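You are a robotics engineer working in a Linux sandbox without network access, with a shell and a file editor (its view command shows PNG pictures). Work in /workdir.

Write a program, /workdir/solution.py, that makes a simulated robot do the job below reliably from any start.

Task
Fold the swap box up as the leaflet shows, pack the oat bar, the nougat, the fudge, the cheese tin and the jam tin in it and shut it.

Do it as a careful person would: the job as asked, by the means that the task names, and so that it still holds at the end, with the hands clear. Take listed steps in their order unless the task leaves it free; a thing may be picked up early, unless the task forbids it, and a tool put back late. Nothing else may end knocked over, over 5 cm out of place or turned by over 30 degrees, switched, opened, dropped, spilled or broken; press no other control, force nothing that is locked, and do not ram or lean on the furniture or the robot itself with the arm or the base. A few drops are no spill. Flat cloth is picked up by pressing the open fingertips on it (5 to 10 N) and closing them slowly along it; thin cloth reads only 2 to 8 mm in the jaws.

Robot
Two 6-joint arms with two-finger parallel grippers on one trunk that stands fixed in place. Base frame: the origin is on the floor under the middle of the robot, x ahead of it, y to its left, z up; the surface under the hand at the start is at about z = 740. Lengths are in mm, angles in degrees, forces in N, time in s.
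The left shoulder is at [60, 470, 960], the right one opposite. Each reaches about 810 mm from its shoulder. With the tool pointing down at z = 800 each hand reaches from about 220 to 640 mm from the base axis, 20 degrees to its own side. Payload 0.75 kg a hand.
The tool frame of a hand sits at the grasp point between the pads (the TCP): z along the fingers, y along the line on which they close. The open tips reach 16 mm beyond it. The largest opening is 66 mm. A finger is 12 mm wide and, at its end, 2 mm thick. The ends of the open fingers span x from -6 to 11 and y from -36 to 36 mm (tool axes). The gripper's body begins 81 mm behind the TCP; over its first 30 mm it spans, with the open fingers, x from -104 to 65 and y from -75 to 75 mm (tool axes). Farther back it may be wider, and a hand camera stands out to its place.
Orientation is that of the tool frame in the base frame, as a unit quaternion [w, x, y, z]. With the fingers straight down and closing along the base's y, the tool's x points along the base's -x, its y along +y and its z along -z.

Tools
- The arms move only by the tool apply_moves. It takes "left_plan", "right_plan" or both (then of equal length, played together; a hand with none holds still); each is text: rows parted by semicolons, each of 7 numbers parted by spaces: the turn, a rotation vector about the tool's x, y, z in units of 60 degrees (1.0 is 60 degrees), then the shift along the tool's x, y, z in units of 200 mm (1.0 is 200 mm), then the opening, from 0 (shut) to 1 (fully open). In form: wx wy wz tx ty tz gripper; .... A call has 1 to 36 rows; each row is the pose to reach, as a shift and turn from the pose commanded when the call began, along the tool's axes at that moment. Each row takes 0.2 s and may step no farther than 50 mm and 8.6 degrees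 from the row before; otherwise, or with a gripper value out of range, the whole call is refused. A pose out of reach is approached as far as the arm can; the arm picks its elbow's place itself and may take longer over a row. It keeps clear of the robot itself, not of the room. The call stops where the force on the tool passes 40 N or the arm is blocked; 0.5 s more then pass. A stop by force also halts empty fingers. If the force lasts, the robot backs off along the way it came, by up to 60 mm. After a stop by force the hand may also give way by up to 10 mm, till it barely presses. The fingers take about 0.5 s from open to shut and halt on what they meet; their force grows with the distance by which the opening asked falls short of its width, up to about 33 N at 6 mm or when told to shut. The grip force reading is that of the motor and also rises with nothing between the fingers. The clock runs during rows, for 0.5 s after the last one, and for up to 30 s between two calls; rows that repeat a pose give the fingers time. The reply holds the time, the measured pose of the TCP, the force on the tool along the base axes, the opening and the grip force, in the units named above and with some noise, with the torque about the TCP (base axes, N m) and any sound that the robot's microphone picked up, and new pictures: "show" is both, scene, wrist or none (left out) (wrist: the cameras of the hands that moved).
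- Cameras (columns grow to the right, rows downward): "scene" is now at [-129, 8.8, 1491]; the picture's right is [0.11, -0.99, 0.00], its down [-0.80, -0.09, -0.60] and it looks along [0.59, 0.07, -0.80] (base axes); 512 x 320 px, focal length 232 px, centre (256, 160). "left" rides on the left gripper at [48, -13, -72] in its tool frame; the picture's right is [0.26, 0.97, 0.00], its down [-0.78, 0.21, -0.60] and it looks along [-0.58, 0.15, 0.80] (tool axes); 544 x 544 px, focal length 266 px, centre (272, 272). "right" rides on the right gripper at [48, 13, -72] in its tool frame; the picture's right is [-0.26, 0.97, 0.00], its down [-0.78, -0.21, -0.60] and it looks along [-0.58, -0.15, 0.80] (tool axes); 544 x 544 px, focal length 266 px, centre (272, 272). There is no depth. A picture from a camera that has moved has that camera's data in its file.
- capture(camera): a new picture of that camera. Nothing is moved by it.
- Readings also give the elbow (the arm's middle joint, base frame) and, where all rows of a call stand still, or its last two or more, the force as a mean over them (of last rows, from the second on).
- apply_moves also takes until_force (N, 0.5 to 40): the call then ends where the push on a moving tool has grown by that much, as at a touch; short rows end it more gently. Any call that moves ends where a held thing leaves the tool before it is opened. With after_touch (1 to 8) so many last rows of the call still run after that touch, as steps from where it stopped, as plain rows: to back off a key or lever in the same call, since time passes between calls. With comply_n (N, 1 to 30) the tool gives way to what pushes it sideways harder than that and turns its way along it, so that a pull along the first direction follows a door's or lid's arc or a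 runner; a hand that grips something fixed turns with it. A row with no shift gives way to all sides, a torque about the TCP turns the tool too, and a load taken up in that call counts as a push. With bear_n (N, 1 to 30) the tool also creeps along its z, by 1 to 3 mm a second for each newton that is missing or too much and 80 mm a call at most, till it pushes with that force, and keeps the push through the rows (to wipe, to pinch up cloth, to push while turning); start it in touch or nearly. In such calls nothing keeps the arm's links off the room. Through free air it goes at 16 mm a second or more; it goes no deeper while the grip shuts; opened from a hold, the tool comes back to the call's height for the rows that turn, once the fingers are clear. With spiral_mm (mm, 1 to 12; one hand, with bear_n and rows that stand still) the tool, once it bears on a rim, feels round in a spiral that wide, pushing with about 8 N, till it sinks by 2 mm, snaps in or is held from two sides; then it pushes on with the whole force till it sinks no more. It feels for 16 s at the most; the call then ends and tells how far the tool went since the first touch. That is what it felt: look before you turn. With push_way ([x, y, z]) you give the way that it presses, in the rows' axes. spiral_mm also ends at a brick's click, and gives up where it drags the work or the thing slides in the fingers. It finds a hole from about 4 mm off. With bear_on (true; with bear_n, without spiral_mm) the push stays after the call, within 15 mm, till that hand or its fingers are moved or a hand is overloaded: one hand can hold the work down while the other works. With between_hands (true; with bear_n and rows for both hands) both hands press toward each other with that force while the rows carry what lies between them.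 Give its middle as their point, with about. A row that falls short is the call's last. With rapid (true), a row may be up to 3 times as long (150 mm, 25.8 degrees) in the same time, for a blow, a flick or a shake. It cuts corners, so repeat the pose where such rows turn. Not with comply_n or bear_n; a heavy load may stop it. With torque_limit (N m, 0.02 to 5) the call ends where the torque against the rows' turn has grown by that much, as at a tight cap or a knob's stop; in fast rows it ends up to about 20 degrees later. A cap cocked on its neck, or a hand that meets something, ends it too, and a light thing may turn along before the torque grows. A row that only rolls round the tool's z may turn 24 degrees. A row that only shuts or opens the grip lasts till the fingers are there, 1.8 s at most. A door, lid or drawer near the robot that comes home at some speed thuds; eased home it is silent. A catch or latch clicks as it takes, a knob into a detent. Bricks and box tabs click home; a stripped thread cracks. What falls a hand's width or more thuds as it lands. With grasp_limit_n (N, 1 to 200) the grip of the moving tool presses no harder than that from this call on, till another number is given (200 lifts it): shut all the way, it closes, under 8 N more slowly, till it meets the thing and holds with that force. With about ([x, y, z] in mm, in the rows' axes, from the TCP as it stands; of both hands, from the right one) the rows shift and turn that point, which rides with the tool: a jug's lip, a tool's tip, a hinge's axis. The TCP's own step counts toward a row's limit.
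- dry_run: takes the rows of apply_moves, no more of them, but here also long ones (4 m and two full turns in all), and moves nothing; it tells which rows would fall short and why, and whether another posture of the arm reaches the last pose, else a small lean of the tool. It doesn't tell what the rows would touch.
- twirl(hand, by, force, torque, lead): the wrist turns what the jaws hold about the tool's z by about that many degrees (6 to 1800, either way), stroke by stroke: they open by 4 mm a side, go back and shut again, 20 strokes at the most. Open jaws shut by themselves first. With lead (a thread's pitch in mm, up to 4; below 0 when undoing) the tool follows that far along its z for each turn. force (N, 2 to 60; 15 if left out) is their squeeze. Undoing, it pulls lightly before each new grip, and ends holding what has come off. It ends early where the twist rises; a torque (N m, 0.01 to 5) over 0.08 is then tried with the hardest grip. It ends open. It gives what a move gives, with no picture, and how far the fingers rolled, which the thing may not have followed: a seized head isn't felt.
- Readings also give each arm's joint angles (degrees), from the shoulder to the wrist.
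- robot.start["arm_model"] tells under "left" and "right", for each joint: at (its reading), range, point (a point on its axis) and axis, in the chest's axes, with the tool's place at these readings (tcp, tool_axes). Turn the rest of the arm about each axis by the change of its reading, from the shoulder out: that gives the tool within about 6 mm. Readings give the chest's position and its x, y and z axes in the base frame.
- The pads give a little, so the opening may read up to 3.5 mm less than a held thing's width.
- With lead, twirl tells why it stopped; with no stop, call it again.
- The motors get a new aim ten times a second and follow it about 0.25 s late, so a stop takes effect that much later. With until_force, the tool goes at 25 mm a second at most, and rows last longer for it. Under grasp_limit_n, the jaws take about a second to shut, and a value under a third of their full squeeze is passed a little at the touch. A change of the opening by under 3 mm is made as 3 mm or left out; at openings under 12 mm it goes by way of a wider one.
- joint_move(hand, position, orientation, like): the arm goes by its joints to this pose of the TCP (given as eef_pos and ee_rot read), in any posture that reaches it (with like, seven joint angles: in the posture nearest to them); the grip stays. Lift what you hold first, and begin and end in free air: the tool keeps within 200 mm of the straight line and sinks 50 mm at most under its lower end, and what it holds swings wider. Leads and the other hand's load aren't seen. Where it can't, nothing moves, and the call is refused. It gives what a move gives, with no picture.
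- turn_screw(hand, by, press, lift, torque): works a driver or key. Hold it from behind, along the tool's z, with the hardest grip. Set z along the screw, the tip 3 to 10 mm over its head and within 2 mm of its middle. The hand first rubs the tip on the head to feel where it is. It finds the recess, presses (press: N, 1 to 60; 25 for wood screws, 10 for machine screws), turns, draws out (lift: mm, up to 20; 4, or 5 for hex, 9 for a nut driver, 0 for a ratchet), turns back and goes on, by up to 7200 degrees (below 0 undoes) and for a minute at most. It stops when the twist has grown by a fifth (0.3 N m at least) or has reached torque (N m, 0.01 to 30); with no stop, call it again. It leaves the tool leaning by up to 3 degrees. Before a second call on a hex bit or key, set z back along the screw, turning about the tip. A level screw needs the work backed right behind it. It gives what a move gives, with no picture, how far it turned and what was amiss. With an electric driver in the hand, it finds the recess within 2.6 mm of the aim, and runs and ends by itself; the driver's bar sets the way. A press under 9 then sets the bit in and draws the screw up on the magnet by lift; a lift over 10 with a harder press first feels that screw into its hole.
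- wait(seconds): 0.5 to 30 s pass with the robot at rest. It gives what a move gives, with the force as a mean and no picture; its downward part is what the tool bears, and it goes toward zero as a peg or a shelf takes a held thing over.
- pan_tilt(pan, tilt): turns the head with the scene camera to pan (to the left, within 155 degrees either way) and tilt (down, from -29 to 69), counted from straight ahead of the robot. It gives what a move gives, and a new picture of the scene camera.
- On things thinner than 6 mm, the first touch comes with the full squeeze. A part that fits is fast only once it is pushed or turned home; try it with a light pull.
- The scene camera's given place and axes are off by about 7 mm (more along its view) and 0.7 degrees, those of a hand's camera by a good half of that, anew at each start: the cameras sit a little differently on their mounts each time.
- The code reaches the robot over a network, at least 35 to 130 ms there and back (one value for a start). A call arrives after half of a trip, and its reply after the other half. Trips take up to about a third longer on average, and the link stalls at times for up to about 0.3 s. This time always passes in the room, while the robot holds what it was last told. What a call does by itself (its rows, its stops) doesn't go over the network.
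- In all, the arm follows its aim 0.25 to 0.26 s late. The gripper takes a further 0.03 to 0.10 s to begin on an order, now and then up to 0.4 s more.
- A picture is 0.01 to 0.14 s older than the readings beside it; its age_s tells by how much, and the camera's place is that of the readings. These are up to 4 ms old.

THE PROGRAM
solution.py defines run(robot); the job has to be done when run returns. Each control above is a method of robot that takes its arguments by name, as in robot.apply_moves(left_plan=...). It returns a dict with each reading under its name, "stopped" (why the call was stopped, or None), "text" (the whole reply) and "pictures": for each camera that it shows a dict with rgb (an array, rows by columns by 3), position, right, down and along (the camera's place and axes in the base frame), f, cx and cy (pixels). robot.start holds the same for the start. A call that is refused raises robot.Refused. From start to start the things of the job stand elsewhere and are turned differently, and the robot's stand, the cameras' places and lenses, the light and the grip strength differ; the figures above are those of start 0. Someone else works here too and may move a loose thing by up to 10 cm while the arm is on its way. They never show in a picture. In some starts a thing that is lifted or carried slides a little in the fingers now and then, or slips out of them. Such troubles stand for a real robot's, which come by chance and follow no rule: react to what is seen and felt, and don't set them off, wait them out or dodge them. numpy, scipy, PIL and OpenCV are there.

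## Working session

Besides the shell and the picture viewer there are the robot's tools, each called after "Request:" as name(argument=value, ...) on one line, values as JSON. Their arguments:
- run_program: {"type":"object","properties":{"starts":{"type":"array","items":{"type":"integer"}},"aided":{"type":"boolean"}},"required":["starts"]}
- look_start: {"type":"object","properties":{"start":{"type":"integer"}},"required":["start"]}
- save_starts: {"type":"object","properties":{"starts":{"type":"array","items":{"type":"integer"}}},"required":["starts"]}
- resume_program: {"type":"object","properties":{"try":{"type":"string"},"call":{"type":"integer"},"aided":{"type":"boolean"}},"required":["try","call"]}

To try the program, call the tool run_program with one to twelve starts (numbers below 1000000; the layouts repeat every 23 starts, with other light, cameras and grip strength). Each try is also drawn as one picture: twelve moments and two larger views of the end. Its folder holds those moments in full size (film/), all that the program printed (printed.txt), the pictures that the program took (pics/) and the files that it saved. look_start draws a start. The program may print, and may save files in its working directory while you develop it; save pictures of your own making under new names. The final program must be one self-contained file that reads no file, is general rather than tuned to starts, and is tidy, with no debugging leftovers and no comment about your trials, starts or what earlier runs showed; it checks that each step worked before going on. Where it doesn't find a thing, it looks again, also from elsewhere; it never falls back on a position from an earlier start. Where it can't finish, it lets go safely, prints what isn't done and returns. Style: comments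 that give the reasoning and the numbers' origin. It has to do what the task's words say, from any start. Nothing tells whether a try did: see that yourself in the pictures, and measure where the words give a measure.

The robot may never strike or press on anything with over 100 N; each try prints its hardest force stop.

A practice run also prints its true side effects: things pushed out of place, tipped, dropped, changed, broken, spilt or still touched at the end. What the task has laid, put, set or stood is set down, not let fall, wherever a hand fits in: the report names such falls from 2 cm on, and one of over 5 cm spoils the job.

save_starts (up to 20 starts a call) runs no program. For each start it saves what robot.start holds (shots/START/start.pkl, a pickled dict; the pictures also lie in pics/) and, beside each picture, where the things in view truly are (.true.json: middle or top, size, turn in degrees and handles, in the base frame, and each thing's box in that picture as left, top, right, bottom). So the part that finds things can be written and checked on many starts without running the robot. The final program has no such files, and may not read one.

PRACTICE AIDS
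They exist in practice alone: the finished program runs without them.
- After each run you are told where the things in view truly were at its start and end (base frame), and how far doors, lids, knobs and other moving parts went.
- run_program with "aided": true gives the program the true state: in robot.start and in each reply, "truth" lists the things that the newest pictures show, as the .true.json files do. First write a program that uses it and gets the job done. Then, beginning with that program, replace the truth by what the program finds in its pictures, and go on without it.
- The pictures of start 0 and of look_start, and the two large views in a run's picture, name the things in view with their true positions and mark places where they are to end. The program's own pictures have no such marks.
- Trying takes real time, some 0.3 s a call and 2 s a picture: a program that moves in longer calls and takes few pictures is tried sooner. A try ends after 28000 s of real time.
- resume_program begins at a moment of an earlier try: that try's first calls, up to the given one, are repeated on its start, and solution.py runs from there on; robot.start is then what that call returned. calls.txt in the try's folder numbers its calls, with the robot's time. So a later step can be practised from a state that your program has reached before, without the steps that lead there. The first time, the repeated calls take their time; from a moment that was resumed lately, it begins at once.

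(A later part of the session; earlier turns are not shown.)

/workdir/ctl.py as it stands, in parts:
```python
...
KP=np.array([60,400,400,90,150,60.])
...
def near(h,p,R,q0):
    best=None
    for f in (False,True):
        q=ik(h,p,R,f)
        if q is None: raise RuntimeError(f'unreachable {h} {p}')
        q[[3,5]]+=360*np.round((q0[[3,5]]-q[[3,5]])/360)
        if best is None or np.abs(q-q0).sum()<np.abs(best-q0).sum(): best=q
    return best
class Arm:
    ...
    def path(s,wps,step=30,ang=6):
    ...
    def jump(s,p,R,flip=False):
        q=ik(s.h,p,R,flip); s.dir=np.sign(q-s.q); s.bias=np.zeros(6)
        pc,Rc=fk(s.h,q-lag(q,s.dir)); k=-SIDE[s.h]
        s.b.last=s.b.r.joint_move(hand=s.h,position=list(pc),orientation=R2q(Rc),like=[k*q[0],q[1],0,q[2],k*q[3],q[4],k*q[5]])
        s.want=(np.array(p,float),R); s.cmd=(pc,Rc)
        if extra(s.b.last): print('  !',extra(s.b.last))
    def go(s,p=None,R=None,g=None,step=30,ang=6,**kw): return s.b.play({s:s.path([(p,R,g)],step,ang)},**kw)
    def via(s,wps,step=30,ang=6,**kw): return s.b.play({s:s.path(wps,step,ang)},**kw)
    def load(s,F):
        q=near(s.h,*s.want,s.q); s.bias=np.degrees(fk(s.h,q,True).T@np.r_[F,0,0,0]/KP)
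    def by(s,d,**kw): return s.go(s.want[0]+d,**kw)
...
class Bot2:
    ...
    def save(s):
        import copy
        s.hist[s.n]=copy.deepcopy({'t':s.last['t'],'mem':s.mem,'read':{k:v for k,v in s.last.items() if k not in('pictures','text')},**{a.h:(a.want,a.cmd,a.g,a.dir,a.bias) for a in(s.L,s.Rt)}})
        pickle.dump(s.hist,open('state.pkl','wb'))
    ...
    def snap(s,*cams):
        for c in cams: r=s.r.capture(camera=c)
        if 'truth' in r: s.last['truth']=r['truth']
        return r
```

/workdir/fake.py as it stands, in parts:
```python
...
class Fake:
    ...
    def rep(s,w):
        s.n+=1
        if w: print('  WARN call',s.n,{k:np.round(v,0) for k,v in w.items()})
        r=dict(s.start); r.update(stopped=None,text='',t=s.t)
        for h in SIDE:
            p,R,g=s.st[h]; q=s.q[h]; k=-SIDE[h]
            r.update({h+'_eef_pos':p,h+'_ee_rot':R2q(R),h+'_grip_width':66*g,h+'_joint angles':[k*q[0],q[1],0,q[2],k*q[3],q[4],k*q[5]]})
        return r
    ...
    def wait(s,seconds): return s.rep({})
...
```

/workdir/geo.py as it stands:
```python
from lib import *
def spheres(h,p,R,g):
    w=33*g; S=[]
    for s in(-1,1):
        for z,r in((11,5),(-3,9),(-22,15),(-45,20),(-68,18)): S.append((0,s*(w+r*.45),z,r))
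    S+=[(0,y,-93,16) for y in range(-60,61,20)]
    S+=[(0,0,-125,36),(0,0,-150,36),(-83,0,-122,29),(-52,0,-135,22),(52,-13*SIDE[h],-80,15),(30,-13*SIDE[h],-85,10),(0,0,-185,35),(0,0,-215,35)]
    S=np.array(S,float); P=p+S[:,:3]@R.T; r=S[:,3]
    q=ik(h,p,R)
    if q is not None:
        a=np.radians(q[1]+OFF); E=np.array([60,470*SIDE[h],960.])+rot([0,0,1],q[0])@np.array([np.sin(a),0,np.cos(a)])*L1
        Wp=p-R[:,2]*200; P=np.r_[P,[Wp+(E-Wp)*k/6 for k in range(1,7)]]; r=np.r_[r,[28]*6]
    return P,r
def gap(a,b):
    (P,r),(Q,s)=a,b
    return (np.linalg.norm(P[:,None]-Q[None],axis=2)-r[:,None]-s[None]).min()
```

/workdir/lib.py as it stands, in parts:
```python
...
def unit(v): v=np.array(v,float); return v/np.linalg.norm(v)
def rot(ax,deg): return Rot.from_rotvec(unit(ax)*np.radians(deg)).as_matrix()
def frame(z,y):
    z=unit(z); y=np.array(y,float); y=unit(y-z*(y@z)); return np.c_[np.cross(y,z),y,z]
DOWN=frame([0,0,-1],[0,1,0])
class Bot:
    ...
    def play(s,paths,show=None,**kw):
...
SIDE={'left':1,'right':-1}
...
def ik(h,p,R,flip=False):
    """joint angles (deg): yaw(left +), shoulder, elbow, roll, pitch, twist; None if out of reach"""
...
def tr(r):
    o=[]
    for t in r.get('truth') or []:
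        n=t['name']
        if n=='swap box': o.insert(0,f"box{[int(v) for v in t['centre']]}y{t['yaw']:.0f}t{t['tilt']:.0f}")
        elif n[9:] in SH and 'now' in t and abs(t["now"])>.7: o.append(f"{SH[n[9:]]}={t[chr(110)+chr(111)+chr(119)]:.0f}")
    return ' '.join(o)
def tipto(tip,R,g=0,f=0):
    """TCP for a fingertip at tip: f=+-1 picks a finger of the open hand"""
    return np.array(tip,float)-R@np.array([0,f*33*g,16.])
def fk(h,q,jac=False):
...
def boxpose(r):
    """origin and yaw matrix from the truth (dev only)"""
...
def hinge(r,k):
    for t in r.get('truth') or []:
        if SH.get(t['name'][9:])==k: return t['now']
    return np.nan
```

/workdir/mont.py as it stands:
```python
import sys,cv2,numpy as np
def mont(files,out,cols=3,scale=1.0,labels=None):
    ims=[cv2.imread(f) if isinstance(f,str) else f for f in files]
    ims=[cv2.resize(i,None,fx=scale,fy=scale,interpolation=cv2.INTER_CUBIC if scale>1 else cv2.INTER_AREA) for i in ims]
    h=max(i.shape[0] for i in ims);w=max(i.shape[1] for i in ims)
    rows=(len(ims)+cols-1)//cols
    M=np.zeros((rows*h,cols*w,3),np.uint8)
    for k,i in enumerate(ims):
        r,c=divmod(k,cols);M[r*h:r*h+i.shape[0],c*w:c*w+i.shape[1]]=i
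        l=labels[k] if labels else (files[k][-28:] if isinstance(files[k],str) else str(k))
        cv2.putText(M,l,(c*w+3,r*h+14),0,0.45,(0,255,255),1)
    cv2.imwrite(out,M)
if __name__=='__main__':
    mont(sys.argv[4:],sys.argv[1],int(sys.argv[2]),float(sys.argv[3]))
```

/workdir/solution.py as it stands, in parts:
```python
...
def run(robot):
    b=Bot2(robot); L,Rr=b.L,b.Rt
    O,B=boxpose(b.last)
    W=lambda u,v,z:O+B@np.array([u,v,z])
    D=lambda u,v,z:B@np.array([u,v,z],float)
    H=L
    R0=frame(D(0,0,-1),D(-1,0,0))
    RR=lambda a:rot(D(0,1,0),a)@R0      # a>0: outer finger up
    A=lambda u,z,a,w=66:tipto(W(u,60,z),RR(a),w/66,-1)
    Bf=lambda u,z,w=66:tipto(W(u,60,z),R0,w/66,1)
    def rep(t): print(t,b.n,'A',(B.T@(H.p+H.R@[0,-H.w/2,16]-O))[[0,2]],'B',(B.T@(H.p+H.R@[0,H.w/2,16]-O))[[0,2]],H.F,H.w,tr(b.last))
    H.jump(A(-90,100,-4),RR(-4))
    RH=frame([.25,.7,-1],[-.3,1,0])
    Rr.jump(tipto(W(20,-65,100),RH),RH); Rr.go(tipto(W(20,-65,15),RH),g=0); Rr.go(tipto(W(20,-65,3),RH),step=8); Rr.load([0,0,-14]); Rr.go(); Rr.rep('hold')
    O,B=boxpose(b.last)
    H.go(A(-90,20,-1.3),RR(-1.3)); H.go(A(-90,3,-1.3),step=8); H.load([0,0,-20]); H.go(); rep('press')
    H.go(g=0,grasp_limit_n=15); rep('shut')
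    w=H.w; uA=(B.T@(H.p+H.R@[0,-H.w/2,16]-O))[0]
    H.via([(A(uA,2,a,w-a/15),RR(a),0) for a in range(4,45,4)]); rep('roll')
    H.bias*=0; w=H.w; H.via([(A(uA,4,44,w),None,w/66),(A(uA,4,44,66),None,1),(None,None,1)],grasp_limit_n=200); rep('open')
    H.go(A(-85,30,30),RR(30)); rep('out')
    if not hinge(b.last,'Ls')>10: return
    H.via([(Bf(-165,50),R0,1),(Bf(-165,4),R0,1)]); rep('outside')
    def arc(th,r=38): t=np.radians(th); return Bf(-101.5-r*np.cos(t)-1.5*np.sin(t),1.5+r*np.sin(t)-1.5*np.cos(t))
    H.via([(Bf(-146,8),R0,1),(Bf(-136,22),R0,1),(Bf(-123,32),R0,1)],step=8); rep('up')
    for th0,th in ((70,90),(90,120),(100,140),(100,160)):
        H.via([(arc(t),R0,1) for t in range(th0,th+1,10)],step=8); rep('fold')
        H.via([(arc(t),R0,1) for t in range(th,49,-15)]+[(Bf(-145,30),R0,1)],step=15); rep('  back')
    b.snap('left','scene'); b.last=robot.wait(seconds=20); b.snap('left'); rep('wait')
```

Request:
run_program(starts=[0], aided=true)

```text
start 0: the program ran to its end; ended at 21 s after 12 calls; force stops 0; side effects: swap box is still touched; picture: runs/023_start0/film.png
truly, at the start (base frame, mm): swap box middle [438.0, 59.0, 741.0], turned 7.0 degrees; oat bar middle [308.0, -228.0, 749.0], turned -107.0 degrees; swap box inside top [438.0, 61.0, 743.0], turned 7.0 degrees; nougat middle [391.0, -214.0, 749.0], turned -106.0 degrees; fudge middle [455.0, -247.0, 748.0], turned -93.0 degrees; cheese tin middle [252.0, -349.0, 749.0], turned -81.0 degrees; jam tin middle [475.0, -328.0, 749.0], turned -88.0 degrees; swap box left side middle [313.0, 44.0, 741.0], turned to 0.0 degrees (shut 90.0, open 0.0); swap box left front ear middle [327.0, -73.0, 741.0], turned to -0.0 degrees (shut 90.0, open 0.0); swap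 box front wall middle [452.0, -56.0, 741.0], turned to -0.0 degrees (shut 90.0, open 0.0); swap box wall top middle [455.0, -84.0, 741.0], turned to -0.0 degrees (shut 90.0, open 0.0); swap box left back ear middle [299.0, 159.0, 741.0], turned to 0.0 degrees (shut 90.0, open 0.0); swap box inner wall middle [459.0, -111.0, 741.0], turned to 0.0 degrees (shut 90.0, open 0.0); swap box back wall middle [424.0, 175.0, 741.0], turned to -0.0 degrees (shut 90.0, open 0.0); swap box right side middle [563.0, 74.0, 741.0], turned to 0.0 degrees (shut 90.0, open 0.0); swap box right front ear middle [577.0, -42.0, 741.0], turned to -0.0 degrees (shut 90.0, open 0.0)
truly, at the end (base frame, mm): swap box middle [446.0, 59.0, 741.0], turned 7.0 degrees; oat bar middle [308.0, -228.0, 749.0], turned -107.0 degrees; swap box inside top [446.0, 60.0, 743.0], turned 7.0 degrees; nougat middle [391.0, -214.0, 749.0], turned -106.0 degrees; fudge middle [455.0, -247.0, 748.0], turned -93.0 degrees; cheese tin middle [252.0, -349.0, 749.0], turned -81.0 degrees; jam tin middle [475.0, -328.0, 749.0], turned -88.0 degrees; swap box front wall middle [460.0, -57.0, 742.0], turned to 0.7 degrees (shut 90.0, open 0.0); swap box wall top middle [463.0, -84.0, 742.0], turned to -0.1 degrees (shut 90.0, open 0.0); swap box left back ear middle [307.0, 159.0, 744.0], turned to 0.5 degrees (shut 90.0, open 0.0); swap box left side middle [321.0, 44.0, 744.0], turned to 6.3 degrees (shut 90.0, open 0.0); swap box inner wall middle [467.0, -112.0, 742.0], turned to -0.1 degrees (shut 90.0, open 0.0); swap box right front ear middle [585.0, -43.0, 742.0], turned to 0.0 degrees (shut 90.0, open 0.0); swap box right side middle [571.0, 74.0, 742.0], turned to 0.1 degrees (shut 90.0, open 0.0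); swap box back wall middle [432.0, 174.0, 742.0], turned to 0.0 degrees (shut 90.0, open 0.0); swap box left front ear middle [335.0, -73.0, 744.0], turned to 0.4 degrees (shut 90.0, open 0.0)
truly, parts that move: swap box left side turns from 90 (shut) to 0 (open) degrees: 0 at the start, 0 to 7.4 on the way, 6.3 at the end; swap box left front ear turns from 90 (shut) to 0 (open) degrees: -0 at the start, -0 to 0.4 on the way, 0.4 at the end; swap box front wall turns from 90 (shut) to 0 (open) degrees: -0 at the start, -0 to 0.7 on the way, 0.7 at the end; swap box wall top turns from 90 (shut) to 0 (open) degrees: -0 at the start, -0.1 to -0 on the way, -0.1 at the end; swap box left back ear turns from 90 (shut) to 0 (open) degrees: 0 at the start, 0 to 0.5 on the way, 0.5 at the end; swap box inner wall turns from 90 (shut) to 0 (open) degrees: 0 at the start, -0.1 to 0 on the way, -0.1 at the end; swap box back wall turns from 90 (shut) to 0 (open) degrees: -0 at the start, -0 to 0.1 on the way, 0 at the end; swap box right side turns from 90 (shut) to 0 (open) degrees: 0 at the start, 0 to 0.1 on the way, 0.1 at the end
hold r #5 tip[466.4   0.1 745.5] e[0.8 3.2 2.5] F[-6.5 -7.1 18.5] w0.0 box[440, 61, 741]y7t0
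press 8 A [-90.5   4.1] B [-156.4    2.5] [ 1.1 -3.  20.2] 65.9 box[440, 61, 741]y7t0
shut 9 A [-91.7   4. ] B [-148.2    2.4] [-0.1  0.6 19. ] 56.5 box[440, 61, 741]y7t0
roll 10 A [-107.6    8. ] B [-115.2   15.6] [ 0.7 -0.8  2.4] 10.8 box[439, 62, 741]y7t0 Ls=7
open 11 A [-95.6   6.1] B [-142.8   51.5] [ 7.  -9.5 -3.2] 65.5 box[446, 59, 741]y7t0 Ls=6
out 12 A [-82.3  30.8] B [-139.6   63.4] [ 9.5 -8.8 -4.3] 65.9 box[446, 59, 741]y7t0 Ls=6
```

```bash
cd /workdir; python3 - <<'E'
s=open('solution.py').read()
a=s.index("    H.go(A(-90,20,-1.3)"); c=s.index("    H.bias*=0; w=H.w")
s=s[:a]+"""    H.go(A(-91,20,-1.6),RR(-1.6)); H.go(A(-91,3,-1.6),step=8); H.load([0,0,-8]); H.go(); rep('press')
    H.via([(None,None,0)]*4,grasp_limit_n=21); rep('shut')
    w=H.w; uA=(B.T@(H.p+H.R@[0,-H.w/2,16]-O))[0]; H.load([0,0,-14])
    for a0,a1 in((0,12),(12,20),(20,28),(28,44)):
        H.via([(A(uA,1,a,w),RR(a),0) for a in range(a0+4,a1+1,4)],grasp_limit_n=21 if a0<25 else 14); rep('roll')
"""+s[c:]
open('solution.py','w').write(s)
E
python3 fake.py 0
```

```text
calls 15 t 17.499999999999982
```

Request:
run_program(starts=[0], aided=true)

```text
start 0: the program ran to its end; ended at 66 s after 29 calls; force stops 0; side effects: swap box is still touched; picture: runs/024_start0/film.png
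truly, at the start (base frame, mm): swap box middle [438.0, 59.0, 741.0], turned 7.0 degrees; oat bar middle [308.0, -228.0, 749.0], turned -107.0 degrees; swap box inside top [438.0, 61.0, 743.0], turned 7.0 degrees; nougat middle [391.0, -214.0, 749.0], turned -106.0 degrees; fudge middle [455.0, -247.0, 748.0], turned -93.0 degrees; cheese tin middle [252.0, -349.0, 749.0], turned -81.0 degrees; jam tin middle [475.0, -328.0, 749.0], turned -88.0 degrees; swap box left side middle [313.0, 44.0, 741.0], turned to 0.0 degrees (shut 90.0, open 0.0); swap box left front ear middle [327.0, -73.0, 741.0], turned to -0.0 degrees (shut 90.0, open 0.0); swap box front wall middle [452.0, -56.0, 741.0], turned to -0.0 degrees (shut 90.0, open 0.0); swap box wall top middle [455.0, -84.0, 741.0], turned to -0.0 degrees (shut 90.0, open 0.0); swap box left back ear middle [299.0, 159.0, 741.0], turned to 0.0 degrees (shut 90.0, open 0.0); swap box inner wall middle [459.0, -111.0, 741.0], turned to 0.0 degrees (shut 90.0, open 0.0); swap box back wall middle [424.0, 175.0, 741.0], turned to -0.0 degrees (shut 90.0, open 0.0); swap box right side middle [563.0, 74.0, 741.0], turned to 0.0 degrees (shut 90.0, open 0.0); swap box right front ear middle [577.0, -42.0, 741.0], turned to -0.0 degrees (shut 90.0, open 0.0)
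truly, at the end (base frame, mm): swap box middle [448.0, 59.0, 741.0], turned 6.0 degrees; oat bar middle [308.0, -228.0, 749.0], turned -107.0 degrees; swap box inside top [447.0, 61.0, 743.0], turned 6.0 degrees; nougat middle [391.0, -214.0, 749.0], turned -106.0 degrees; fudge middle [455.0, -247.0, 748.0], turned -93.0 degrees; cheese tin middle [252.0, -349.0, 749.0], turned -81.0 degrees; jam tin middle [475.0, -328.0, 749.0], turned -88.0 degrees; swap box front wall middle [459.0, -57.0, 742.0], turned to 0.4 degrees (shut 90.0, open 0.0); swap box left back ear middle [313.0, 162.0, 752.0], turned to 0.0 degrees (shut 90.0, open 0.0); swap box left side middle [325.0, 47.0, 752.0], turned to 26.3 degrees (shut 90.0, open 0.0); swap box wall top middle [462.0, -84.0, 742.0], turned to -0.0 degrees (shut 90.0, open 0.0); swap box inner wall middle [465.0, -112.0, 742.0], turned to -0.0 degrees (shut 90.0, open 0.0); swap box right front ear middle [585.0, -45.0, 742.0], turned to 0.0 degrees (shut 90.0, open 0.0); swap box right side middle [573.0, 72.0, 742.0], turned to 0.0 degrees (shut 90.0, open 0.0); swap box back wall middle [436.0, 175.0, 741.0], turned to 0.0 degrees (shut 90.0, open 0.0); swap box left front ear middle [337.0, -70.0, 752.0], turned to -0.0 degrees (shut 90.0, open 0.0)
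truly, parts that move: swap box left side turns from 90 (shut) to 0 (open) degrees: 0 at the start, 0 to 58 on the way, 26.3 at the end; swap box left front ear turns from 90 (shut) to 0 (open) degrees: -0 at the start, -0 to -0 on the way, -0 at the end; swap box front wall turns from 90 (shut) to 0 (open) degrees: -0 at the start, -0 to 0.5 on the way, 0.4 at the end; swap box wall top turns from 90 (shut) to 0 (open) degrees: -0 at the start, -0 to -0 on the way, -0 at the end; swap box left back ear turns from 90 (shut) to 0 (open) degrees: 0 at the start, 0 to 0.1 on the way, 0 at the end; swap box inner wall turns from 90 (shut) to 0 (open) degrees: 0 at the start, 0 to 0 on the way, -0 at the end; swap box back wall turns from 90 (shut) to 0 (open) degrees: -0 at the start, -0 to 0.1 on the way, 0 at the end; swap box right side turns from 90 (shut) to 0 (open) degrees: 0 at the start, 0 to 0.1 on the way, 0 at the end
hold r #5 tip[468.2  -1.2 745.5] e[2.5 1.9 2.5] F[-7.6 -9.  18.5] w0.0 box[439, 61, 741]y7t0
press 8 A [-91.4   4. ] B [-157.3    2.2] [-0.1 -2.1 14. ] 65.9 box[439, 61, 741]y7t0
shut 9 A [-102.    4.] B [-148.1    2.7] [-1.1 -0.5 14.7] 46.1 box[440, 61, 741]y7t0
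roll 10 A [-102.7    4.8] B [-147.1   14.3] [-8.3  9.5 20.8] 45.4 box[440, 61, 741]y7t0 Ls=14
roll 11 A [-102.5    5.2] B [-145.2   20.8] [-6.6  8.4 18.4] 45.4 box[440, 61, 741]y7t0 Ls=22
roll 12 A [-102.7    5.9] B [-142.    27.1] [-5.4  6.4 18.4] 44.6 box[440, 61, 741]y7t0 Ls=30
roll 13 A [-101.5    6.6] B [-133.4   38.3] [-5.9  6.3 19.6] 45.0 box[440, 61, 741]y7t0 Ls=47
open 14 A [-98.6   6. ] B [-146.2   51.7] [ 9.7 -8.5 -2.9] 65.9 box[442, 60, 741]y7t0 Ls=18
out 15 A [-83.6  30.1] B [-140.8   62.7] [ 9.5 -8.2 -4.6] 65.9 box[442, 60, 741]y7t0 Ls=18
outside 16 A [-99.7   5.1] B [-165.6    4.7] [ 0.3 -0.4  3.5] 65.9 box[442, 60, 741]y7t0 Ls=18
up 17 A [-68.9  27.3] B [-134.8   28.1] [-5.8  3.1 -6.3] 65.9 box[442, 60, 741]y7t0 Ls=41
fold 18 A [-52.   36.9] B [-117.8   37.7] [-13.7  10.7   3.8] 65.9 box[447, 59, 741]y6t0 Ls=58
  back 19 A [-78.4  31.2] B [-144.3   31. ] [ 6.3 -8.1 -4.4] 65.9 box[448, 59, 741]y6t0 Ls=26
fold 20 A [-17.5  34.3] B [-83.4  34.1] [-7.   7.   1.9] 65.9 box[448, 59, 741]y6t0 Ls=26
  back 21 A [-79.2  32.2] B [-145.1   32. ] [ 6.4 -7.8 -3.7] 65.9 box[448, 59, 741]y6t0 Ls=26
fold 22 A [-5.4 25.9] B [-71.3  25.7] [-6.7  7.5  1.6] 65.9 box[448, 59, 741]y6t0 Ls=26
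  back 23 A [-78.4  29.7] B [-144.3   29.7] [ 5.7 -7.4 -5.4] 65.9 box[448, 59, 741]y6t0 Ls=26
fold 24 A [ 2.7 17. ] B [-63.2  16.2] [-2.1  1.4  3.3] 65.9 box[448, 59, 741]y6t0 Ls=26
  back 25 A [-77.1  31.2] B [-143.    30.8] [ 5.  -6.9 -5.4] 65.9 box[448, 59, 741]y6t0 Ls=26
wait 25 A [-78.  33.] B [-143.9   32.6] [ 2.8 -3.7 -3.3] 65.9 box[448, 59, 741]y6t0 Ls=26
```

```bash
cd /workdir
python3 - <<'E'
s=open('solution.py').read()
a=s.index("    H.via([(Bf(-165,50)")
s=s[:a]+"""    H.via([(Bf(-165,50),R0,1),(Bf(-165,4),R0,1)]); rep('outside')
    def arc(th,r=38): t=np.radians(th); return Bf(-101.5-r*np.cos(t)-1.5*np.sin(t),1.5+r*np.sin(t)-1.5*np.cos(t))
    Rr.load([-6,0,-22]); Rr.go()
    O,B=boxpose(b.last)
    H.load([5,0,0]); H.via([(Bf(-146,8),R0,1),(Bf(-136,22),R0,1),(Bf(-123,30),R0,1)],step=8); rep('up')
    for th in (90,120,140,160,175):
        O,B=boxpose(b.last); t0=int(hinge(b.last,'Ls'))
        H.load([6,0,-3 if th>125 else 0])
        H.via([(arc(t,34 if t<100 else 38),R0,1) for t in np.linspace(t0+10,th,6)],step=8); rep('fold'); H.bias*=0
        t1=hinge(b.last,'Ls'); t2=t1-35-t1*.3
        H.via([(arc(t,36),R0,1) for t in np.linspace(th,max(t2,45),6)]+[(arc(max(t2,45),36)-D(10,0,0),R0,1)],step=15); rep('  back')
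    b.snap('left','scene'); b.last=robot.wait(seconds=20); b.snap('left'); rep('wait')
"""
open('solution.py','w').write(s)
E
echo /workdir/runs/024_start0 > resume.txt; head -20 runs/024_start0/calls.txt | cut -c1-100
```

```text
1 2.0 s joint_move
2 4.0 s joint_move
3 5.1 s apply_moves
4 6.1 s apply_moves
5 6.8 s apply_moves
6 8.0 s apply_moves
7 9.1 s apply_moves
8 9.9 s apply_moves
9 16.0 s apply_moves
10 17.2 s apply_moves
11 18.1 s apply_moves
12 19.6 s apply_moves
13 21.0 s apply_moves
14 22.1 s apply_moves
15 23.4 s apply_moves
16 25.3 s apply_moves
17 27.7 s apply_moves
18 29.1 s apply_moves
19 30.6 s apply_moves
20 33.0 s apply_moves
```

Request:
run_program(starts=[0], aided=true)

```text
start 0: the program ran to its end; ended at 72 s after 32 calls; force stops 0; side effects: swap box is still touched; picture: runs/025_start0/film.png
truly, at the start (base frame, mm): swap box middle [438.0, 59.0, 741.0], turned 7.0 degrees; oat bar middle [308.0, -228.0, 749.0], turned -107.0 degrees; swap box inside top [438.0, 61.0, 743.0], turned 7.0 degrees; nougat middle [391.0, -214.0, 749.0], turned -106.0 degrees; fudge middle [455.0, -247.0, 748.0], turned -93.0 degrees; cheese tin middle [252.0, -349.0, 749.0], turned -81.0 degrees; jam tin middle [475.0, -328.0, 749.0], turned -88.0 degrees; swap box left side middle [313.0, 44.0, 741.0], turned to 0.0 degrees (shut 90.0, open 0.0); swap box left front ear middle [327.0, -73.0, 741.0], turned to -0.0 degrees (shut 90.0, open 0.0); swap box front wall middle [452.0, -56.0, 741.0], turned to -0.0 degrees (shut 90.0, open 0.0); swap box wall top middle [455.0, -84.0, 741.0], turned to -0.0 degrees (shut 90.0, open 0.0); swap box left back ear middle [299.0, 159.0, 741.0], turned to 0.0 degrees (shut 90.0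, open 0.0); swap box inner wall middle [459.0, -111.0, 741.0], turned to 0.0 degrees (shut 90.0, open 0.0); swap box back wall middle [424.0, 175.0, 741.0], turned to -0.0 degrees (shut 90.0, open 0.0); swap box right side middle [563.0, 74.0, 741.0], turned to 0.0 degrees (shut 90.0, open 0.0); swap box right front ear middle [577.0, -42.0, 741.0], turned to -0.0 degrees (shut 90.0, open 0.0)
truly, at the end (base frame, mm): swap box middle [446.0, 63.0, 741.0], turned 3.0 degrees; oat bar middle [308.0, -228.0, 749.0], turned -107.0 degrees; swap box inside top [446.0, 65.0, 743.0], turned 3.0 degrees; nougat middle [391.0, -214.0, 749.0], turned -106.0 degrees; fudge middle [455.0, -247.0, 748.0], turned -93.0 degrees; cheese tin middle [252.0, -349.0, 749.0], turned -81.0 degrees; jam tin middle [475.0, -328.0, 749.0], turned -88.0 degrees; swap box front wall middle [451.0, -53.0, 742.0], turned to 0.1 degrees (shut 90.0, open 0.0); swap box left back ear middle [321.0, 167.0, 764.0], turned to -37.4 degrees (shut 90.0, open 0.0); swap box left side middle [342.0, 58.0, 766.0], turned to 85.0 degrees (shut 90.0, open 0.0); swap box wall top middle [452.0, -81.0, 742.0], turned to -0.0 degrees (shut 90.0, open 0.0); swap box inner wall middle [454.0, -108.0, 742.0], turned to -0.0 degrees (shut 90.0, open 0.0); swap box back wall middle [441.0, 179.0, 742.0], turned to 0.1 degrees (shut 90.0, open 0.0); swap box right front ear middle [577.0, -49.0, 742.0], turned to 0.1 degrees (shut 90.0, open 0.0); swap box right side middle [572.0, 68.0, 742.0], turned to 0.1 degrees (shut 90.0, open 0.0); swap box left front ear middle [330.0, -54.0, 764.0], turned to -37.4 degrees (shut 90.0, open 0.0)
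truly, parts that move: swap box left side turns from 90 (shut) to 0 (open) degrees: 0 at the start, 0 to 161.4 on the way, 85 at the end; swap box left front ear turns from 90 (shut) to 0 (open) degrees: -0 at the start, -78 to -0 on the way, -37.4 at the end; swap box front wall turns from 90 (shut) to 0 (open) degrees: -0 at the start, -0 to 0.2 on the way, 0.1 at the end; swap box wall top turns from 90 (shut) to 0 (open) degrees: -0 at the start, -0 to -0 on the way, -0 at the end; swap box left back ear turns from 90 (shut) to 0 (open) degrees: 0 at the start, -78 to 0.1 on the way, -37.4 at the end; swap box inner wall turns from 90 (shut) to 0 (open) degrees: 0 at the start, 0 to 0 on the way, -0 at the end; swap box back wall turns from 90 (shut) to 0 (open) degrees: -0 at the start, -0 to 0.2 on the way, 0.1 at the end; swap box right side turns from 90 (shut) to 0 (open) degrees: 0 at the start, 0 to 0.1 on the way, 0.1 at the end
hold r #5 tip[466.2  -0.2 745.5] e[0.6 2.9 2.5] F[-9.4 -9.7 18. ] w0.0 box[439, 61, 741]y7t0
press 8 A [-92.8   4. ] B [-158.3    2.2] [-4.   2.1 14.7] 65.5 box[440, 61, 741]y7t0
shut 9 A [-103.3    3.9] B [-147.9    2.7] [-4.5  5.5 17.5] 44.6 box[440, 61, 741]y7t0
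roll 10 A [-103.8    5.1] B [-146.8   14.2] [-9.1 11.6 21.9] 43.9 box[440, 61, 741]y7t0 Ls=14
roll 11 A [-103.8    5.7] B [-145.    20.6] [-8.   9.6 20.5] 43.9 box[440, 61, 741]y7t0 Ls=22
roll 12 A [-103.2    6.3] B [-141.8   27.1] [-7.9  8.4 19.9] 43.9 box[440, 61, 741]y7t0 Ls=30
roll 13 A [-102.1    7.6] B [-133.3   38.5] [-5.8  7.6 20. ] 43.9 box[440, 61, 741]y7t0 Ls=46
open 14 A [-99.2   6.2] B [-146.9   51.7] [10.6 -7.6 -2.9] 65.9 box[441, 60, 741]y7t0 Ls=18
out 15 A [-83.6  30.4] B [-141.    62.9] [ 9.3 -8.2 -3.5] 65.9 box[441, 60, 741]y7t0 Ls=18
outside 16 A [-99.5   5.3] B [-165.4    4.9] [ 1.5 -1.4  2.8] 65.9 box[441, 60, 741]y7t0 Ls=18
up 18 A [-62.9  29.2] B [-128.8   29.8] [-9.   2.1 -3.2] 65.9 box[441, 60, 741]y7t0 Ls=54
fold 19 A [-34.6  35.1] B [-100.5   35.1] [-11.5   7.1   2.7] 65.9 box[441, 61, 741]y7t0 Ls=91
  back 20 A [-72.1  26.4] B [-138.    26.2] [ 5.6 -8.6 -4. ] 65.9 box[442, 61, 741]y7t0 Ls=44
fold 21 A [-15.1  34. ] B [-81.   34.2] [-12.2   8.4   1.4] 65.9 box[444, 63, 741]y4t0 Ls=116
  back 22 A [-70.6  28.3] B [-136.5   27.9] [ 5.7 -8.2 -4.4] 65.9 box[444, 63, 741]y4t0 Ls=58
fold 23 A [-8.  25.8] B [-73.9  26.2] [-16.3  10.5   8.4] 65.9 box[445, 63, 741]y3t0 Lbe=-5 Ls=138 Lfe=-5
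  back 24 A [-62.8  32.9] B [-128.6   32.7] [ 6.6 -8.2 -4. ] 65.9 box[445, 63, 741]y3t0 Ls=70
fold 25 A [-2.2 23. ] B [-68.4  23.6] [-19.6  14.7  21.8] 66.2 box[445, 63, 741]y3t0 Lbe=-24 Ls=147 Lfe=-24
  back 26 A [-59.1  34.9] B [-124.9   34.5] [ 7.3 -9.  -3.6] 65.9 box[446, 63, 741]y3t0 Lbe=-14 Ls=78 Lfe=-14
fold 27 A [ 4.7 16.4] B [-61.4  16.4] [-19.   12.8  26.4] 66.2 box[446, 62, 741]y3t0 Lbe=-78 Ls=161 Lfe=-78
  back 28 A [-53.   36.5] B [-118.7   36.5] [ 7.4 -8.8 -4. ] 65.9 box[446, 62, 741]y3t0 Lbe=-37 Ls=85 Lfe=-37
wait 28 A [-53.9  39.2] B [-119.6   39. ] [ 2.9 -2.2 -2.5] 65.9 box[446, 63, 741]y3t0 Lbe=-37 Ls=85 Lfe=-37
```

```bash
cd /workdir
python3 - <<'E'
import json,numpy as np
from lib import *
for s in range(20):
    T={}
    for c in('scene','left','right'):
        for t in json.load(open(f'shots/{s}/pics/000_{c}.true.json'))['things']: T[t['name']]=t
    b=T['swap box']; o=f"{s:2d} box {b['centre'][0]:.0f},{b['centre'][1]:.0f} y{b['yaw']:.0f} |"
    ym=-999
    for n in('oat bar','nougat','fudge','cheese tin','jam tin'):
        if n not in T: o+=' --'; continue
        t=T[n]; a=np.radians(t['yaw']); e=26 if 'tin' in n else abs(np.sin(a))*t['size'][0]/2+abs(np.cos(a))*t['size'][1]/2
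        ym=max(ym,t['centre'][1]+e); o+=f" {t['centre'][0]:.0f},{t['centre'][1]:.0f}"
    print(o,f'ymax {ym:.0f}')
E
```

```text
 0 box 438,59 y7 | 308,-228 391,-214 455,-247 252,-349 475,-328 ymax -171
 1 box 375,21 y-6 | 285,-239 383,-270 439,-239 260,-341 499,-335 ymax -193
 2 box 411,85 y-2 | 289,-210 416,-238 505,-202 319,-335 585,-281 ymax -161
 3 box 367,98 y4 | 361,-179 462,-176 536,-118 328,-335 451,-337 ymax -78
 4 box 432,105 y14 | 253,-235 372,-191 449,-206 276,-332 510,-330 ymax -148
 5 box 319,101 y7 | 302,-193 382,-195 504,-124 357,-323 459,-329 ymax -84
 6 box 458,55 y7 | 346,-203 494,-229 573,-208 310,-368 505,-368 ymax -154
 7 box 425,68 y6 | 356,-241 465,-305 507,-183 425,-398 532,-383 ymax -144
 8 box 462,86 y-14 | 299,-237 428,-199 571,-197 380,-296 493,-344 ymax -157
 9 box 425,46 y26 | 278,-175 375,-233 534,-214 342,-323 495,-328 ymax -129
10 box 351,58 y3 | 240,-220 355,-246 501,-231 230,-323 429,-332 ymax -171
11 box 384,97 y32 | 256,-239 423,-178 504,-129 292,-355 400,-337 ymax -90
12 box 378,57 y-4 | 305,-211 401,-229 490,-221 315,-351 459,-330 ymax -162
13 box 414,42 y32 | 308,-204 450,-224 531,-226 337,-312 480,-319 ymax -156
14 box 407,106 y-5 | 346,-195 437,-178 538,-117 362,-354 546,-308 ymax -79
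15 box 446,27 y-11 | 231,-254 391,-236 467,-266 304,-281 521,-379 ymax -193
16 box 429,89 y19 | 303,-207 416,-202 519,-162 287,-335 402,-308 ymax -124
17 box 365,109 y3 | 303,-180 379,-160 495,-215 310,-304 448,-318 ymax -117
18 box 444,33 y7 | 258,-183 348,-227 440,-228 393,-323 543,-304 ymax -137
19 box 399,43 y-6 | 251,-218 337,-236 445,-271 318,-361 529,-291 ymax -170
```

```bash
cd /workdir
python3 - <<'E'
import json,numpy as np,cv2,glob
from vis import *
import inspect,vis
print(inspect.getsource(vis))
E
ls runs/004_start0/pics/*.png runs/005_start0/pics/*.png | tr '\n' ' '
```

```text
import json,cv2,numpy as np
from lib import *
from mont import mont
def load(f):
    d=json.load(open(f[:-4]+'.json')); d={k:np.array(v) for k,v in d.items()}; d['rgb']=cv2.imread(f)[:,:,::-1].copy(); return d
def proj(c,P):
    d=np.asarray(P,float)-c['position']; z=d@c['along']
    return np.stack([c['cx']+c['f']*(d@c['right'])/z,c['cy']+c['f']*(d@c['down'])/z],-1)
def ray(c,u,v): return c['along']+c['right']*(u-c['cx'])/c['f']+c['down']*(v-c['cy'])/c['f']
def onz(c,u,v,z):
    d=ray(c,u,v); return c['position']+d*(z-c['position'][2])/d[2]
def ortho(c,o,ex,ey,xr,yr,s):
    X,Y=np.meshgrid(np.arange(xr[0],xr[1],1/s),np.arange(yr[0],yr[1],1/s))
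    P=np.array(o)+X[...,None]*np.array(ex)+Y[...,None]*np.array(ey)
    uv=proj(c,P).astype(np.float32)
    return cv2.remap(c['rgb'][:,:,::-1],uv[...,0]-.5,uv[...,1]-.5,cv2.INTER_CUBIC)
def grid(im,xr,yr,s,st=20):
    im=im.copy()
    for x in range(int(np.ceil(xr[0]/st))*st,xr[1],st):
        X=int((x-xr[0])*s); cv2.line(im,(X,0),(X,8),(0,0,255)); cv2.putText(im,str(x),(X-10,20),0,.33,(0,0,255))
        for y in range(int(np.ceil(yr[0]/st))*st,yr[1],st): cv2.circle(im,(X,int((y-yr[0])*s)),1,(0,0,255),-1)
    for y in range(int(np.ceil(yr[0]/st))*st,yr[1],st):
        Y=int((y-yr[0])*s); cv2.putText(im,str(y),(0,Y+4),0,.33,(0,0,255))
    return im

runs/004_start0/pics/000_left.png runs/004_start0/pics/000_right.png runs/004_start0/pics/000_scene.png runs/004_start0/pics/005_left.png runs/004_start0/pics/007_left.png runs/004_start0/pics/009_left.png runs/004_start0/pics/012_left.png runs/004_start0/pics/014_left.png runs/004_start0/pics/016_left.png runs/004_start0/pics/017_left.png runs/004_start0/pics/018_left.png runs/005_start0/pics/000_left.png runs/005_start0/pics/000_right.png runs/005_start0/pics/000_scene.png runs/005_start0/pics/010_right.png runs/005_start0/pics/010_scene.png runs/005_start0/pics/016_right.png runs/005_start0/pics/024_right.png runs/005_start0/pics/025_scene.png 
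```

```bash
cd /workdir; cat > model.py <<'E'
from lib import *
def _m(P): return [(-u,v) for u,v in P]
def _sym(P): return P+_m(P)[::-1]
EAR=[(103,88),(103,144),(139,144),(148,135),(148,88)]
WING=[(96,146),(120,152),(133,168),(137,190),(137,300),(130,311),(96,311)]
# name: parent, point on hinge, outward direction, outline (flat layout)
PANELS={'base':(None,None,None,_sym([(101.5,-91.5),(101.5,91.5)])),
 'Rs':('base',(101.5,0),(1,0),[(101.5,-88),(150.5,-88),(150.5,88),(101.5,88)]),
 'Ls':('base',(-101.5,0),(-1,0),_m([(101.5,-88),(150.5,-88),(150.5,88),(101.5,88)])),
 'Rbe':('Rs',(125,88),(0,1),EAR),'Lbe':('Ls',(-125,88),(0,1),_m(EAR)),
 'Rfe':('Rs',(125,-88),(0,-1),[(u,-v) for u,v in EAR]),'Lfe':('Ls',(-125,-88),(0,-1),[(-u,-v) for u,v in EAR]),
 'fw':('base',(0,-91.5),(0,-1),_sym([(101.5,-91.5),(101.5,-140.5)])),
 'wt':('fw',(0,-140.5),(0,-1),_sym([(98,-140.5),(98,-147.4)])),
 'iw':('wt',(0,-147.4),(0,-1),_sym([(98,-147.4),(98,-193),(73,-193),(73,-196),(38,-196),(38,-193)])),
 'bw':('base',(0,91.5),(0,1),_sym([(101.5,91.5),(101.5,140.7)])),
 'lid':('bw',(0,140.7),(0,1),_sym([(96,140.7),(96,313)])),
 'flap':('lid',(0,313),(0,1),_sym([(93,313),(93,340),(83,355)])),
 'Rw':('lid',(96,230),(1,0),WING),'Lw':('lid',(-96,230),(-1,0),_m(WING))}
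def frames(ang):
    T={}
    for k,(par,h,n,_) in PANELS.items():
        if par is None: T[k]=(np.eye(3),np.zeros(3)); continue
        R=rot([n[1],-n[0],0],ang.get(k,0)); h=np.r_[h,1.5]; R0,t0=T[par]
        T[k]=(R0@R,R0@(h-R@h)+t0)
    return T
def cloud(ang,st=8):
    out={}
    for k,(R,t) in frames(ang).items():
        P=np.array(PANELS[k][3],float); lo,hi=P.min(0),P.max(0)
        U,V=np.meshgrid(np.linspace(lo[0],hi[0],int((hi[0]-lo[0])/st)+2),np.linspace(lo[1],hi[1],int((hi[1]-lo[1])/st)+2))
        out[k]=np.c_[U.ravel(),V.ravel(),U.ravel()*0+1.5]@R.T+t
    return out
E
cat > job.py <<'E'
from ctl import *
import model,geo
Z=np.array([0,0,1.])
class Fail(Exception): pass
def kz(a):
    J=fk(a.h,near(a.h,*a.want,a.q),True)[2]; return 1/(J*J/KP).sum()/1000
def lean(h,p,tilt,roll=0):
    """tool leaning away from its shoulder"""
    r=unit([p[0]-60,p[1]-470*SIDE[h],0]); t=np.radians(tilt)
    return frame(r*np.sin(t)-Z*np.cos(t),np.cross(Z,r))@rot(Z,roll)
class Job:
    def __init__(s,robot):
        s.b=Bot2(robot); s.L,s.R=s.b.L,s.b.Rt; s.m=s.b.mem; s.fake=hasattr(type(robot),'fake'); s.ang=s.m.setdefault('ang',{})
        s.O,s.B=s.m.get('pose') or boxpose(s.b.last)
    def W(s,u,v,z): return s.O+s.B@np.array([u,v,z],float)
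    def D(s,u,v,z=0): return s.B@np.array([u,v,z],float)
    def loc(s,p): return s.B.T@(p-s.O)
    def see(s,snap=None):
        if s.fake: return
        if snap: s.b.snap(*snap)
        for k in model.PANELS:
            a=hinge(s.b.last,k)
            if a==a: s.ang[k]=a
        if any(t['name']=='swap box' for t in s.b.last['truth']): s.O,s.B=boxpose(s.b.last)
        s.m['pose']=(s.O,s.B)
    def rep(s,tag,a=None):
        s.see(); o=''
        if a: o=f"e{s.B.T@(a.p-a.want[0])} F{np.round(s.B.T@a.F).astype(int)} w{a.w:.0f}"
        C=model.cloud(s.ang)
        for x in (s.L,s.R):
            P,r=geo.spheres(x.h,x.p,x.R,x.w/66); P=(P[10:]-s.O)@s.B
            for k,c in C.items():
                d=(np.linalg.norm(P[:,None]-c[None],axis=2)-r[10:,None]).min()
                if d<6: print(f'  WARN {x.h} body near {k} {d:.0f} at {tag}')
        if not s.fake: print(f'#{s.b.n} {tag} {o} {tr(s.b.last)}')
    def touch(s,a,depth=18,force=0):
        """step down till the hand stops following"""
        step=np.clip(7/kz(a),1.5,4)
        for i in range(int(depth/step)+1):
            z=a.p[2]; a.by([0,0,-step])
            if z-a.p[2]<.4*step and a.p[2]-a.want[0][2]>.4*step or s.fake and i*step>5: break
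        else: raise Fail('no touch')
        a.want=(np.r_[a.want[0][:2],a.p[2]],a.want[1])
        if force: a.load([0,0,-force]); a.go()
    def rise(s,a,z=110):
        a.bias=a.bias*0; a.go(np.r_[a.want[0][:2],740+z])
    def reach(s,a,p,R,g,z=110):
        """over the top to p"""
        top=np.r_[p[:2],max(p[2],740+z)]
        if a.want[0][2]<740+z-15: s.rise(a,z)
        if np.abs(ik(a.h,top,R)-a.q).max()>40: a.jump(top,R); a.via([(None,None,g),(p,R,g)])
        else: a.via([(top,R,g),(p,R,g)])
    def hold(s,a,u,v,tilt=30,roll=0,force=20):
        R=lean(a.h,s.W(u,v,0),tilt,roll)
        s.reach(a,tipto(s.W(u,v,13),R),R,0); s.touch(a,force=force)
    def drag(s,O1,yaw1,pr,pl,tr_=30):
        s.hold(s.R,*pr,tr_,force=10); s.hold(s.L,*pl,15,force=10); s.see()
        O0=s.O; y0=np.degrees(np.arctan2(s.B[1,0],s.B[0,0])); O1=np.r_[O1,740.]
        n=int(max(np.linalg.norm(O1-O0)/12,abs(yaw1-y0)/3))+1; paths={}
        for a in(s.L,s.R):
            p,R=a.want; tip=p+R[:,2]*16; l=s.loc(tip)
            paths[a]=[(O0+(O1-O0)*k/n+rot(Z,y0+(yaw1-y0)*k/n)@l-R[:,2]*16,R,0) for k in range(1,n+1)]
            d=paths[a][-1][0]-p; a.load(d/max(10,np.linalg.norm(d))*3.5-Z*10)
        s.b.play(paths); s.rep('dragged',s.R)
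        if s.fake: s.O,s.B=O1,rot(Z,yaw1)
        for a in(s.L,s.R): a.bias=a.bias*0
        s.b.play({a:a.path([(a.p+Z*25,None,None),(a.p+Z*100,None,None)]) for a in(s.L,s.R)})
    def crease(s,name,h,n,length,goal,f,holder=None):
        """lift a panel off the table and fold it over. h: point on the hinge, n: outward; f: finger (+-1) that is outermost"""
        H=s.L; n=s.D(*n); ax=np.cross(n,Z); R0=frame(-Z,n*f); RR=lambda a:rot(ax,a)@R0
        for attempt in range(3):
            h0=s.W(*h,0)
            def A(d,z,a,w=66): return tipto(h0+n*d+Z*z,RR(a),w/66,-f)
            def tip(k): t=H.p+H.R@[0,k*f*H.w/2,16]-h0; return t@n,t[2]
            a0=-(66-length)/2-2
            if attempt==0:
                s.reach(H,A(a0,11,3),RR(3),1); s.touch(H); zA=tip(-1)[1]
                H.via([(A(a0,zA+6,3),None,1),(A(a0,zA+10,-8),RR(-8),1)]); s.touch(H); zB=tip(1)[1]
                t0=np.degrees(np.arcsin((zB+.6-zA)/66))
            H.via([(H.want[0]+Z*8,None,1),(A(a0,zA+8,t0),RR(t0),1),(A(a0,zA,t0),None,1)],step=8); H.load(-Z*9); H.go()
            H.via([(None,None,0)]*4,grasp_limit_n=21); s.rep(f'pinch zA{zA:.1f} zB{zB:.1f} A{np.array(tip(-1))} B{np.array(tip(1))}',H)
            w=H.w if not s.fake else length-4; dA=tip(-1)[0] if not s.fake else 1; ok=length-9<w<length+8
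            if ok:
                H.load(-Z*13)
                H.via([(A(dA,zA-2,a,w),RR(a),0) for a in range(4,29,4)],grasp_limit_n=21)
                H.via([(A(dA,zA-2,a,w),RR(a),0) for a in range(32,45,4)],grasp_limit_n=14); s.rep('rolled',H)
                ok=H.w>length-10 or s.fake; dA=tip(-1)[0] if ok and not s.fake else dA
            H.bias=H.bias*0; a=44 if w>length-9 else t0
            H.via([(A(dA,zA+1,a,w),None,w/66),(A(dA,zA+1,a),None,1),(None,None,1),(A(dA-22,zA+22,a),None,1),(A(-16,55,0),R0,1)],grasp_limit_n=200)
            s.rep('free',H)
            if ok: break
        else: raise Fail(name)
        # sweep
        d0=dA-1 if not holder else dA-1
        def Bf(d,z,w=66): return tipto(h0+n*d+Z*(z+zB),R0,w/66,f),R0,w/66
        def arc(th,r,w=66): t=np.radians(th); return Bf(d0+r*np.cos(t)+1.5*np.sin(t),1.5+r*np.sin(t)-1.5*np.cos(t),w)
        k=length/49
        H.via([Bf(length+13,45),Bf(length+13,4)])
        s.R.load(n*5-Z*22); s.R.go()
        H.load(-n*5); H.via([Bf(d0+45*k,8*k),Bf(d0+35*k,22*k),Bf(d0+22*k,30*k),arc(75,35*k),arc(90,35*k,55),arc(110,37*k,40)],step=8); s.rep('upright',H)
        H.load(-n*4-Z*7); H.via([arc(t,38*k,30) for t in np.linspace(120,min(goal,150),4)],step=8); s.rep('over',H)
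        if goal>150: H.load(-Z*20); H.via([arc(t,38*k,30) for t in np.linspace(155,goal,3)],step=8); s.rep('flat',H)
        H.bias=H.bias*0; s.R.load(-Z*20)
        s.b.play({H:H.path([arc(t,38*k,30) for t in np.linspace(goal,70,6)]+[Bf(d0+30,65,30)],step=15),s.R:s.R.path([(None,None,None)])})
        if s.fake: s.ang[name]=.59*(goal-16)
        s.rep(name,H)
E
cat > solution.py <<'E'
import sys,os; sys.path.insert(0,'/workdir')
from job import *
def run(robot):
    j=Job(robot); L,R=j.L,j.R
    def stage(k):
        if j.m.get('done',0)>=k: return False
        j.k=k; return True
    def done(): j.m['done']=j.k; j.b.save(); print('== stage',j.k,'ends at call',j.b.n)
    if stage(1):
        L.jump([380,260,930],DOWN)
        j.drag((392,100),0,(0,-70),(0,190)); done()
    if stage(2):
        j.see(['scene']); j.hold(R,0,-60,35,-30)
        j.crease('Ls',(-101.5,55),(-1,0),49,146,1)
        j.crease('Rs',(101.5,55),(1,0),49,146,-1); j.rise(L); j.rise(R); done()
E
python3 fake.py 0
```

```text
  WARN call 27 {'deck left': np.float64(7.0)}
  WARN call 28 {'deck left': np.float64(5.0)}
  WARN call 29 {'deck left': np.float64(4.0)}
  WARN call 35 {'hands': np.float64(14.0)}
  WARN call 38 {'hands': np.float64(8.0)}
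  WARN call 55 {'joint left': array([ -46.,   42.,   99.,   81.,   31., -206.])}
  WARN call 56 {'joint left': array([ -46.,   34.,   98.,   61.,   31., -186.])}
calls 63 t 78.40000000000036
```

```bash
cd /workdir; sed -i "s/49,146,-1)/49,146,1)/" solution.py; for h in "0,-60,35,-30" "0,-70,40,0" "0,-70,40,45" "0,-70,40,-45" "0,-75,42,-60" "10,-120,35,0"; do sed -i "s/j.hold(R,[^)]*)/j.hold(R,$h)/" solution.py; echo $h; python3 fake.py 0 | grep -v deck | sed 's/np.float64//g' | tr '\n' ' '; echo; done
```

```text
0,-60,35,-30
  WARN call 35 {'hands': (14.0)}   WARN call 38 {'hands': (8.0)}   WARN call 56 {'hands': (6.0)} calls 63 t 78.40000000000036 
0,-70,40,0
  WARN call 55 {'hands': (11.0)} calls 62 t 76.60000000000035 
0,-70,40,45
calls 62 t 77.60000000000036 
0,-70,40,-45
  WARN right body near Lfe 2 at Ls   WARN right body near Lfe 2 at pinch zA1.5 zB-2.0 A[20.  -5.9] B[20.  -5.9]   WARN right body near Lfe 2 at rolled   WARN right body near Lfe 2 at free   WARN right body near Lfe 2 at Rs calls 63 t 78.40000000000036 
0,-75,42,-60
calls 63 t 78.40000000000036 
10,-120,35,0
calls 62 t 76.80000000000035 
```

```bash
cd /workdir; sed -i "s/j.hold(R,[^)]*)/j.hold(R,0,-66,40,45)/" solution.py; python3 fake.py 0
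```

```text
  WARN call 26 {'deck left': np.float64(7.0)}
  WARN call 27 {'deck left': np.float64(5.0)}
  WARN call 28 {'deck left': np.float64(4.0)}
calls 62 t 77.60000000000036
```

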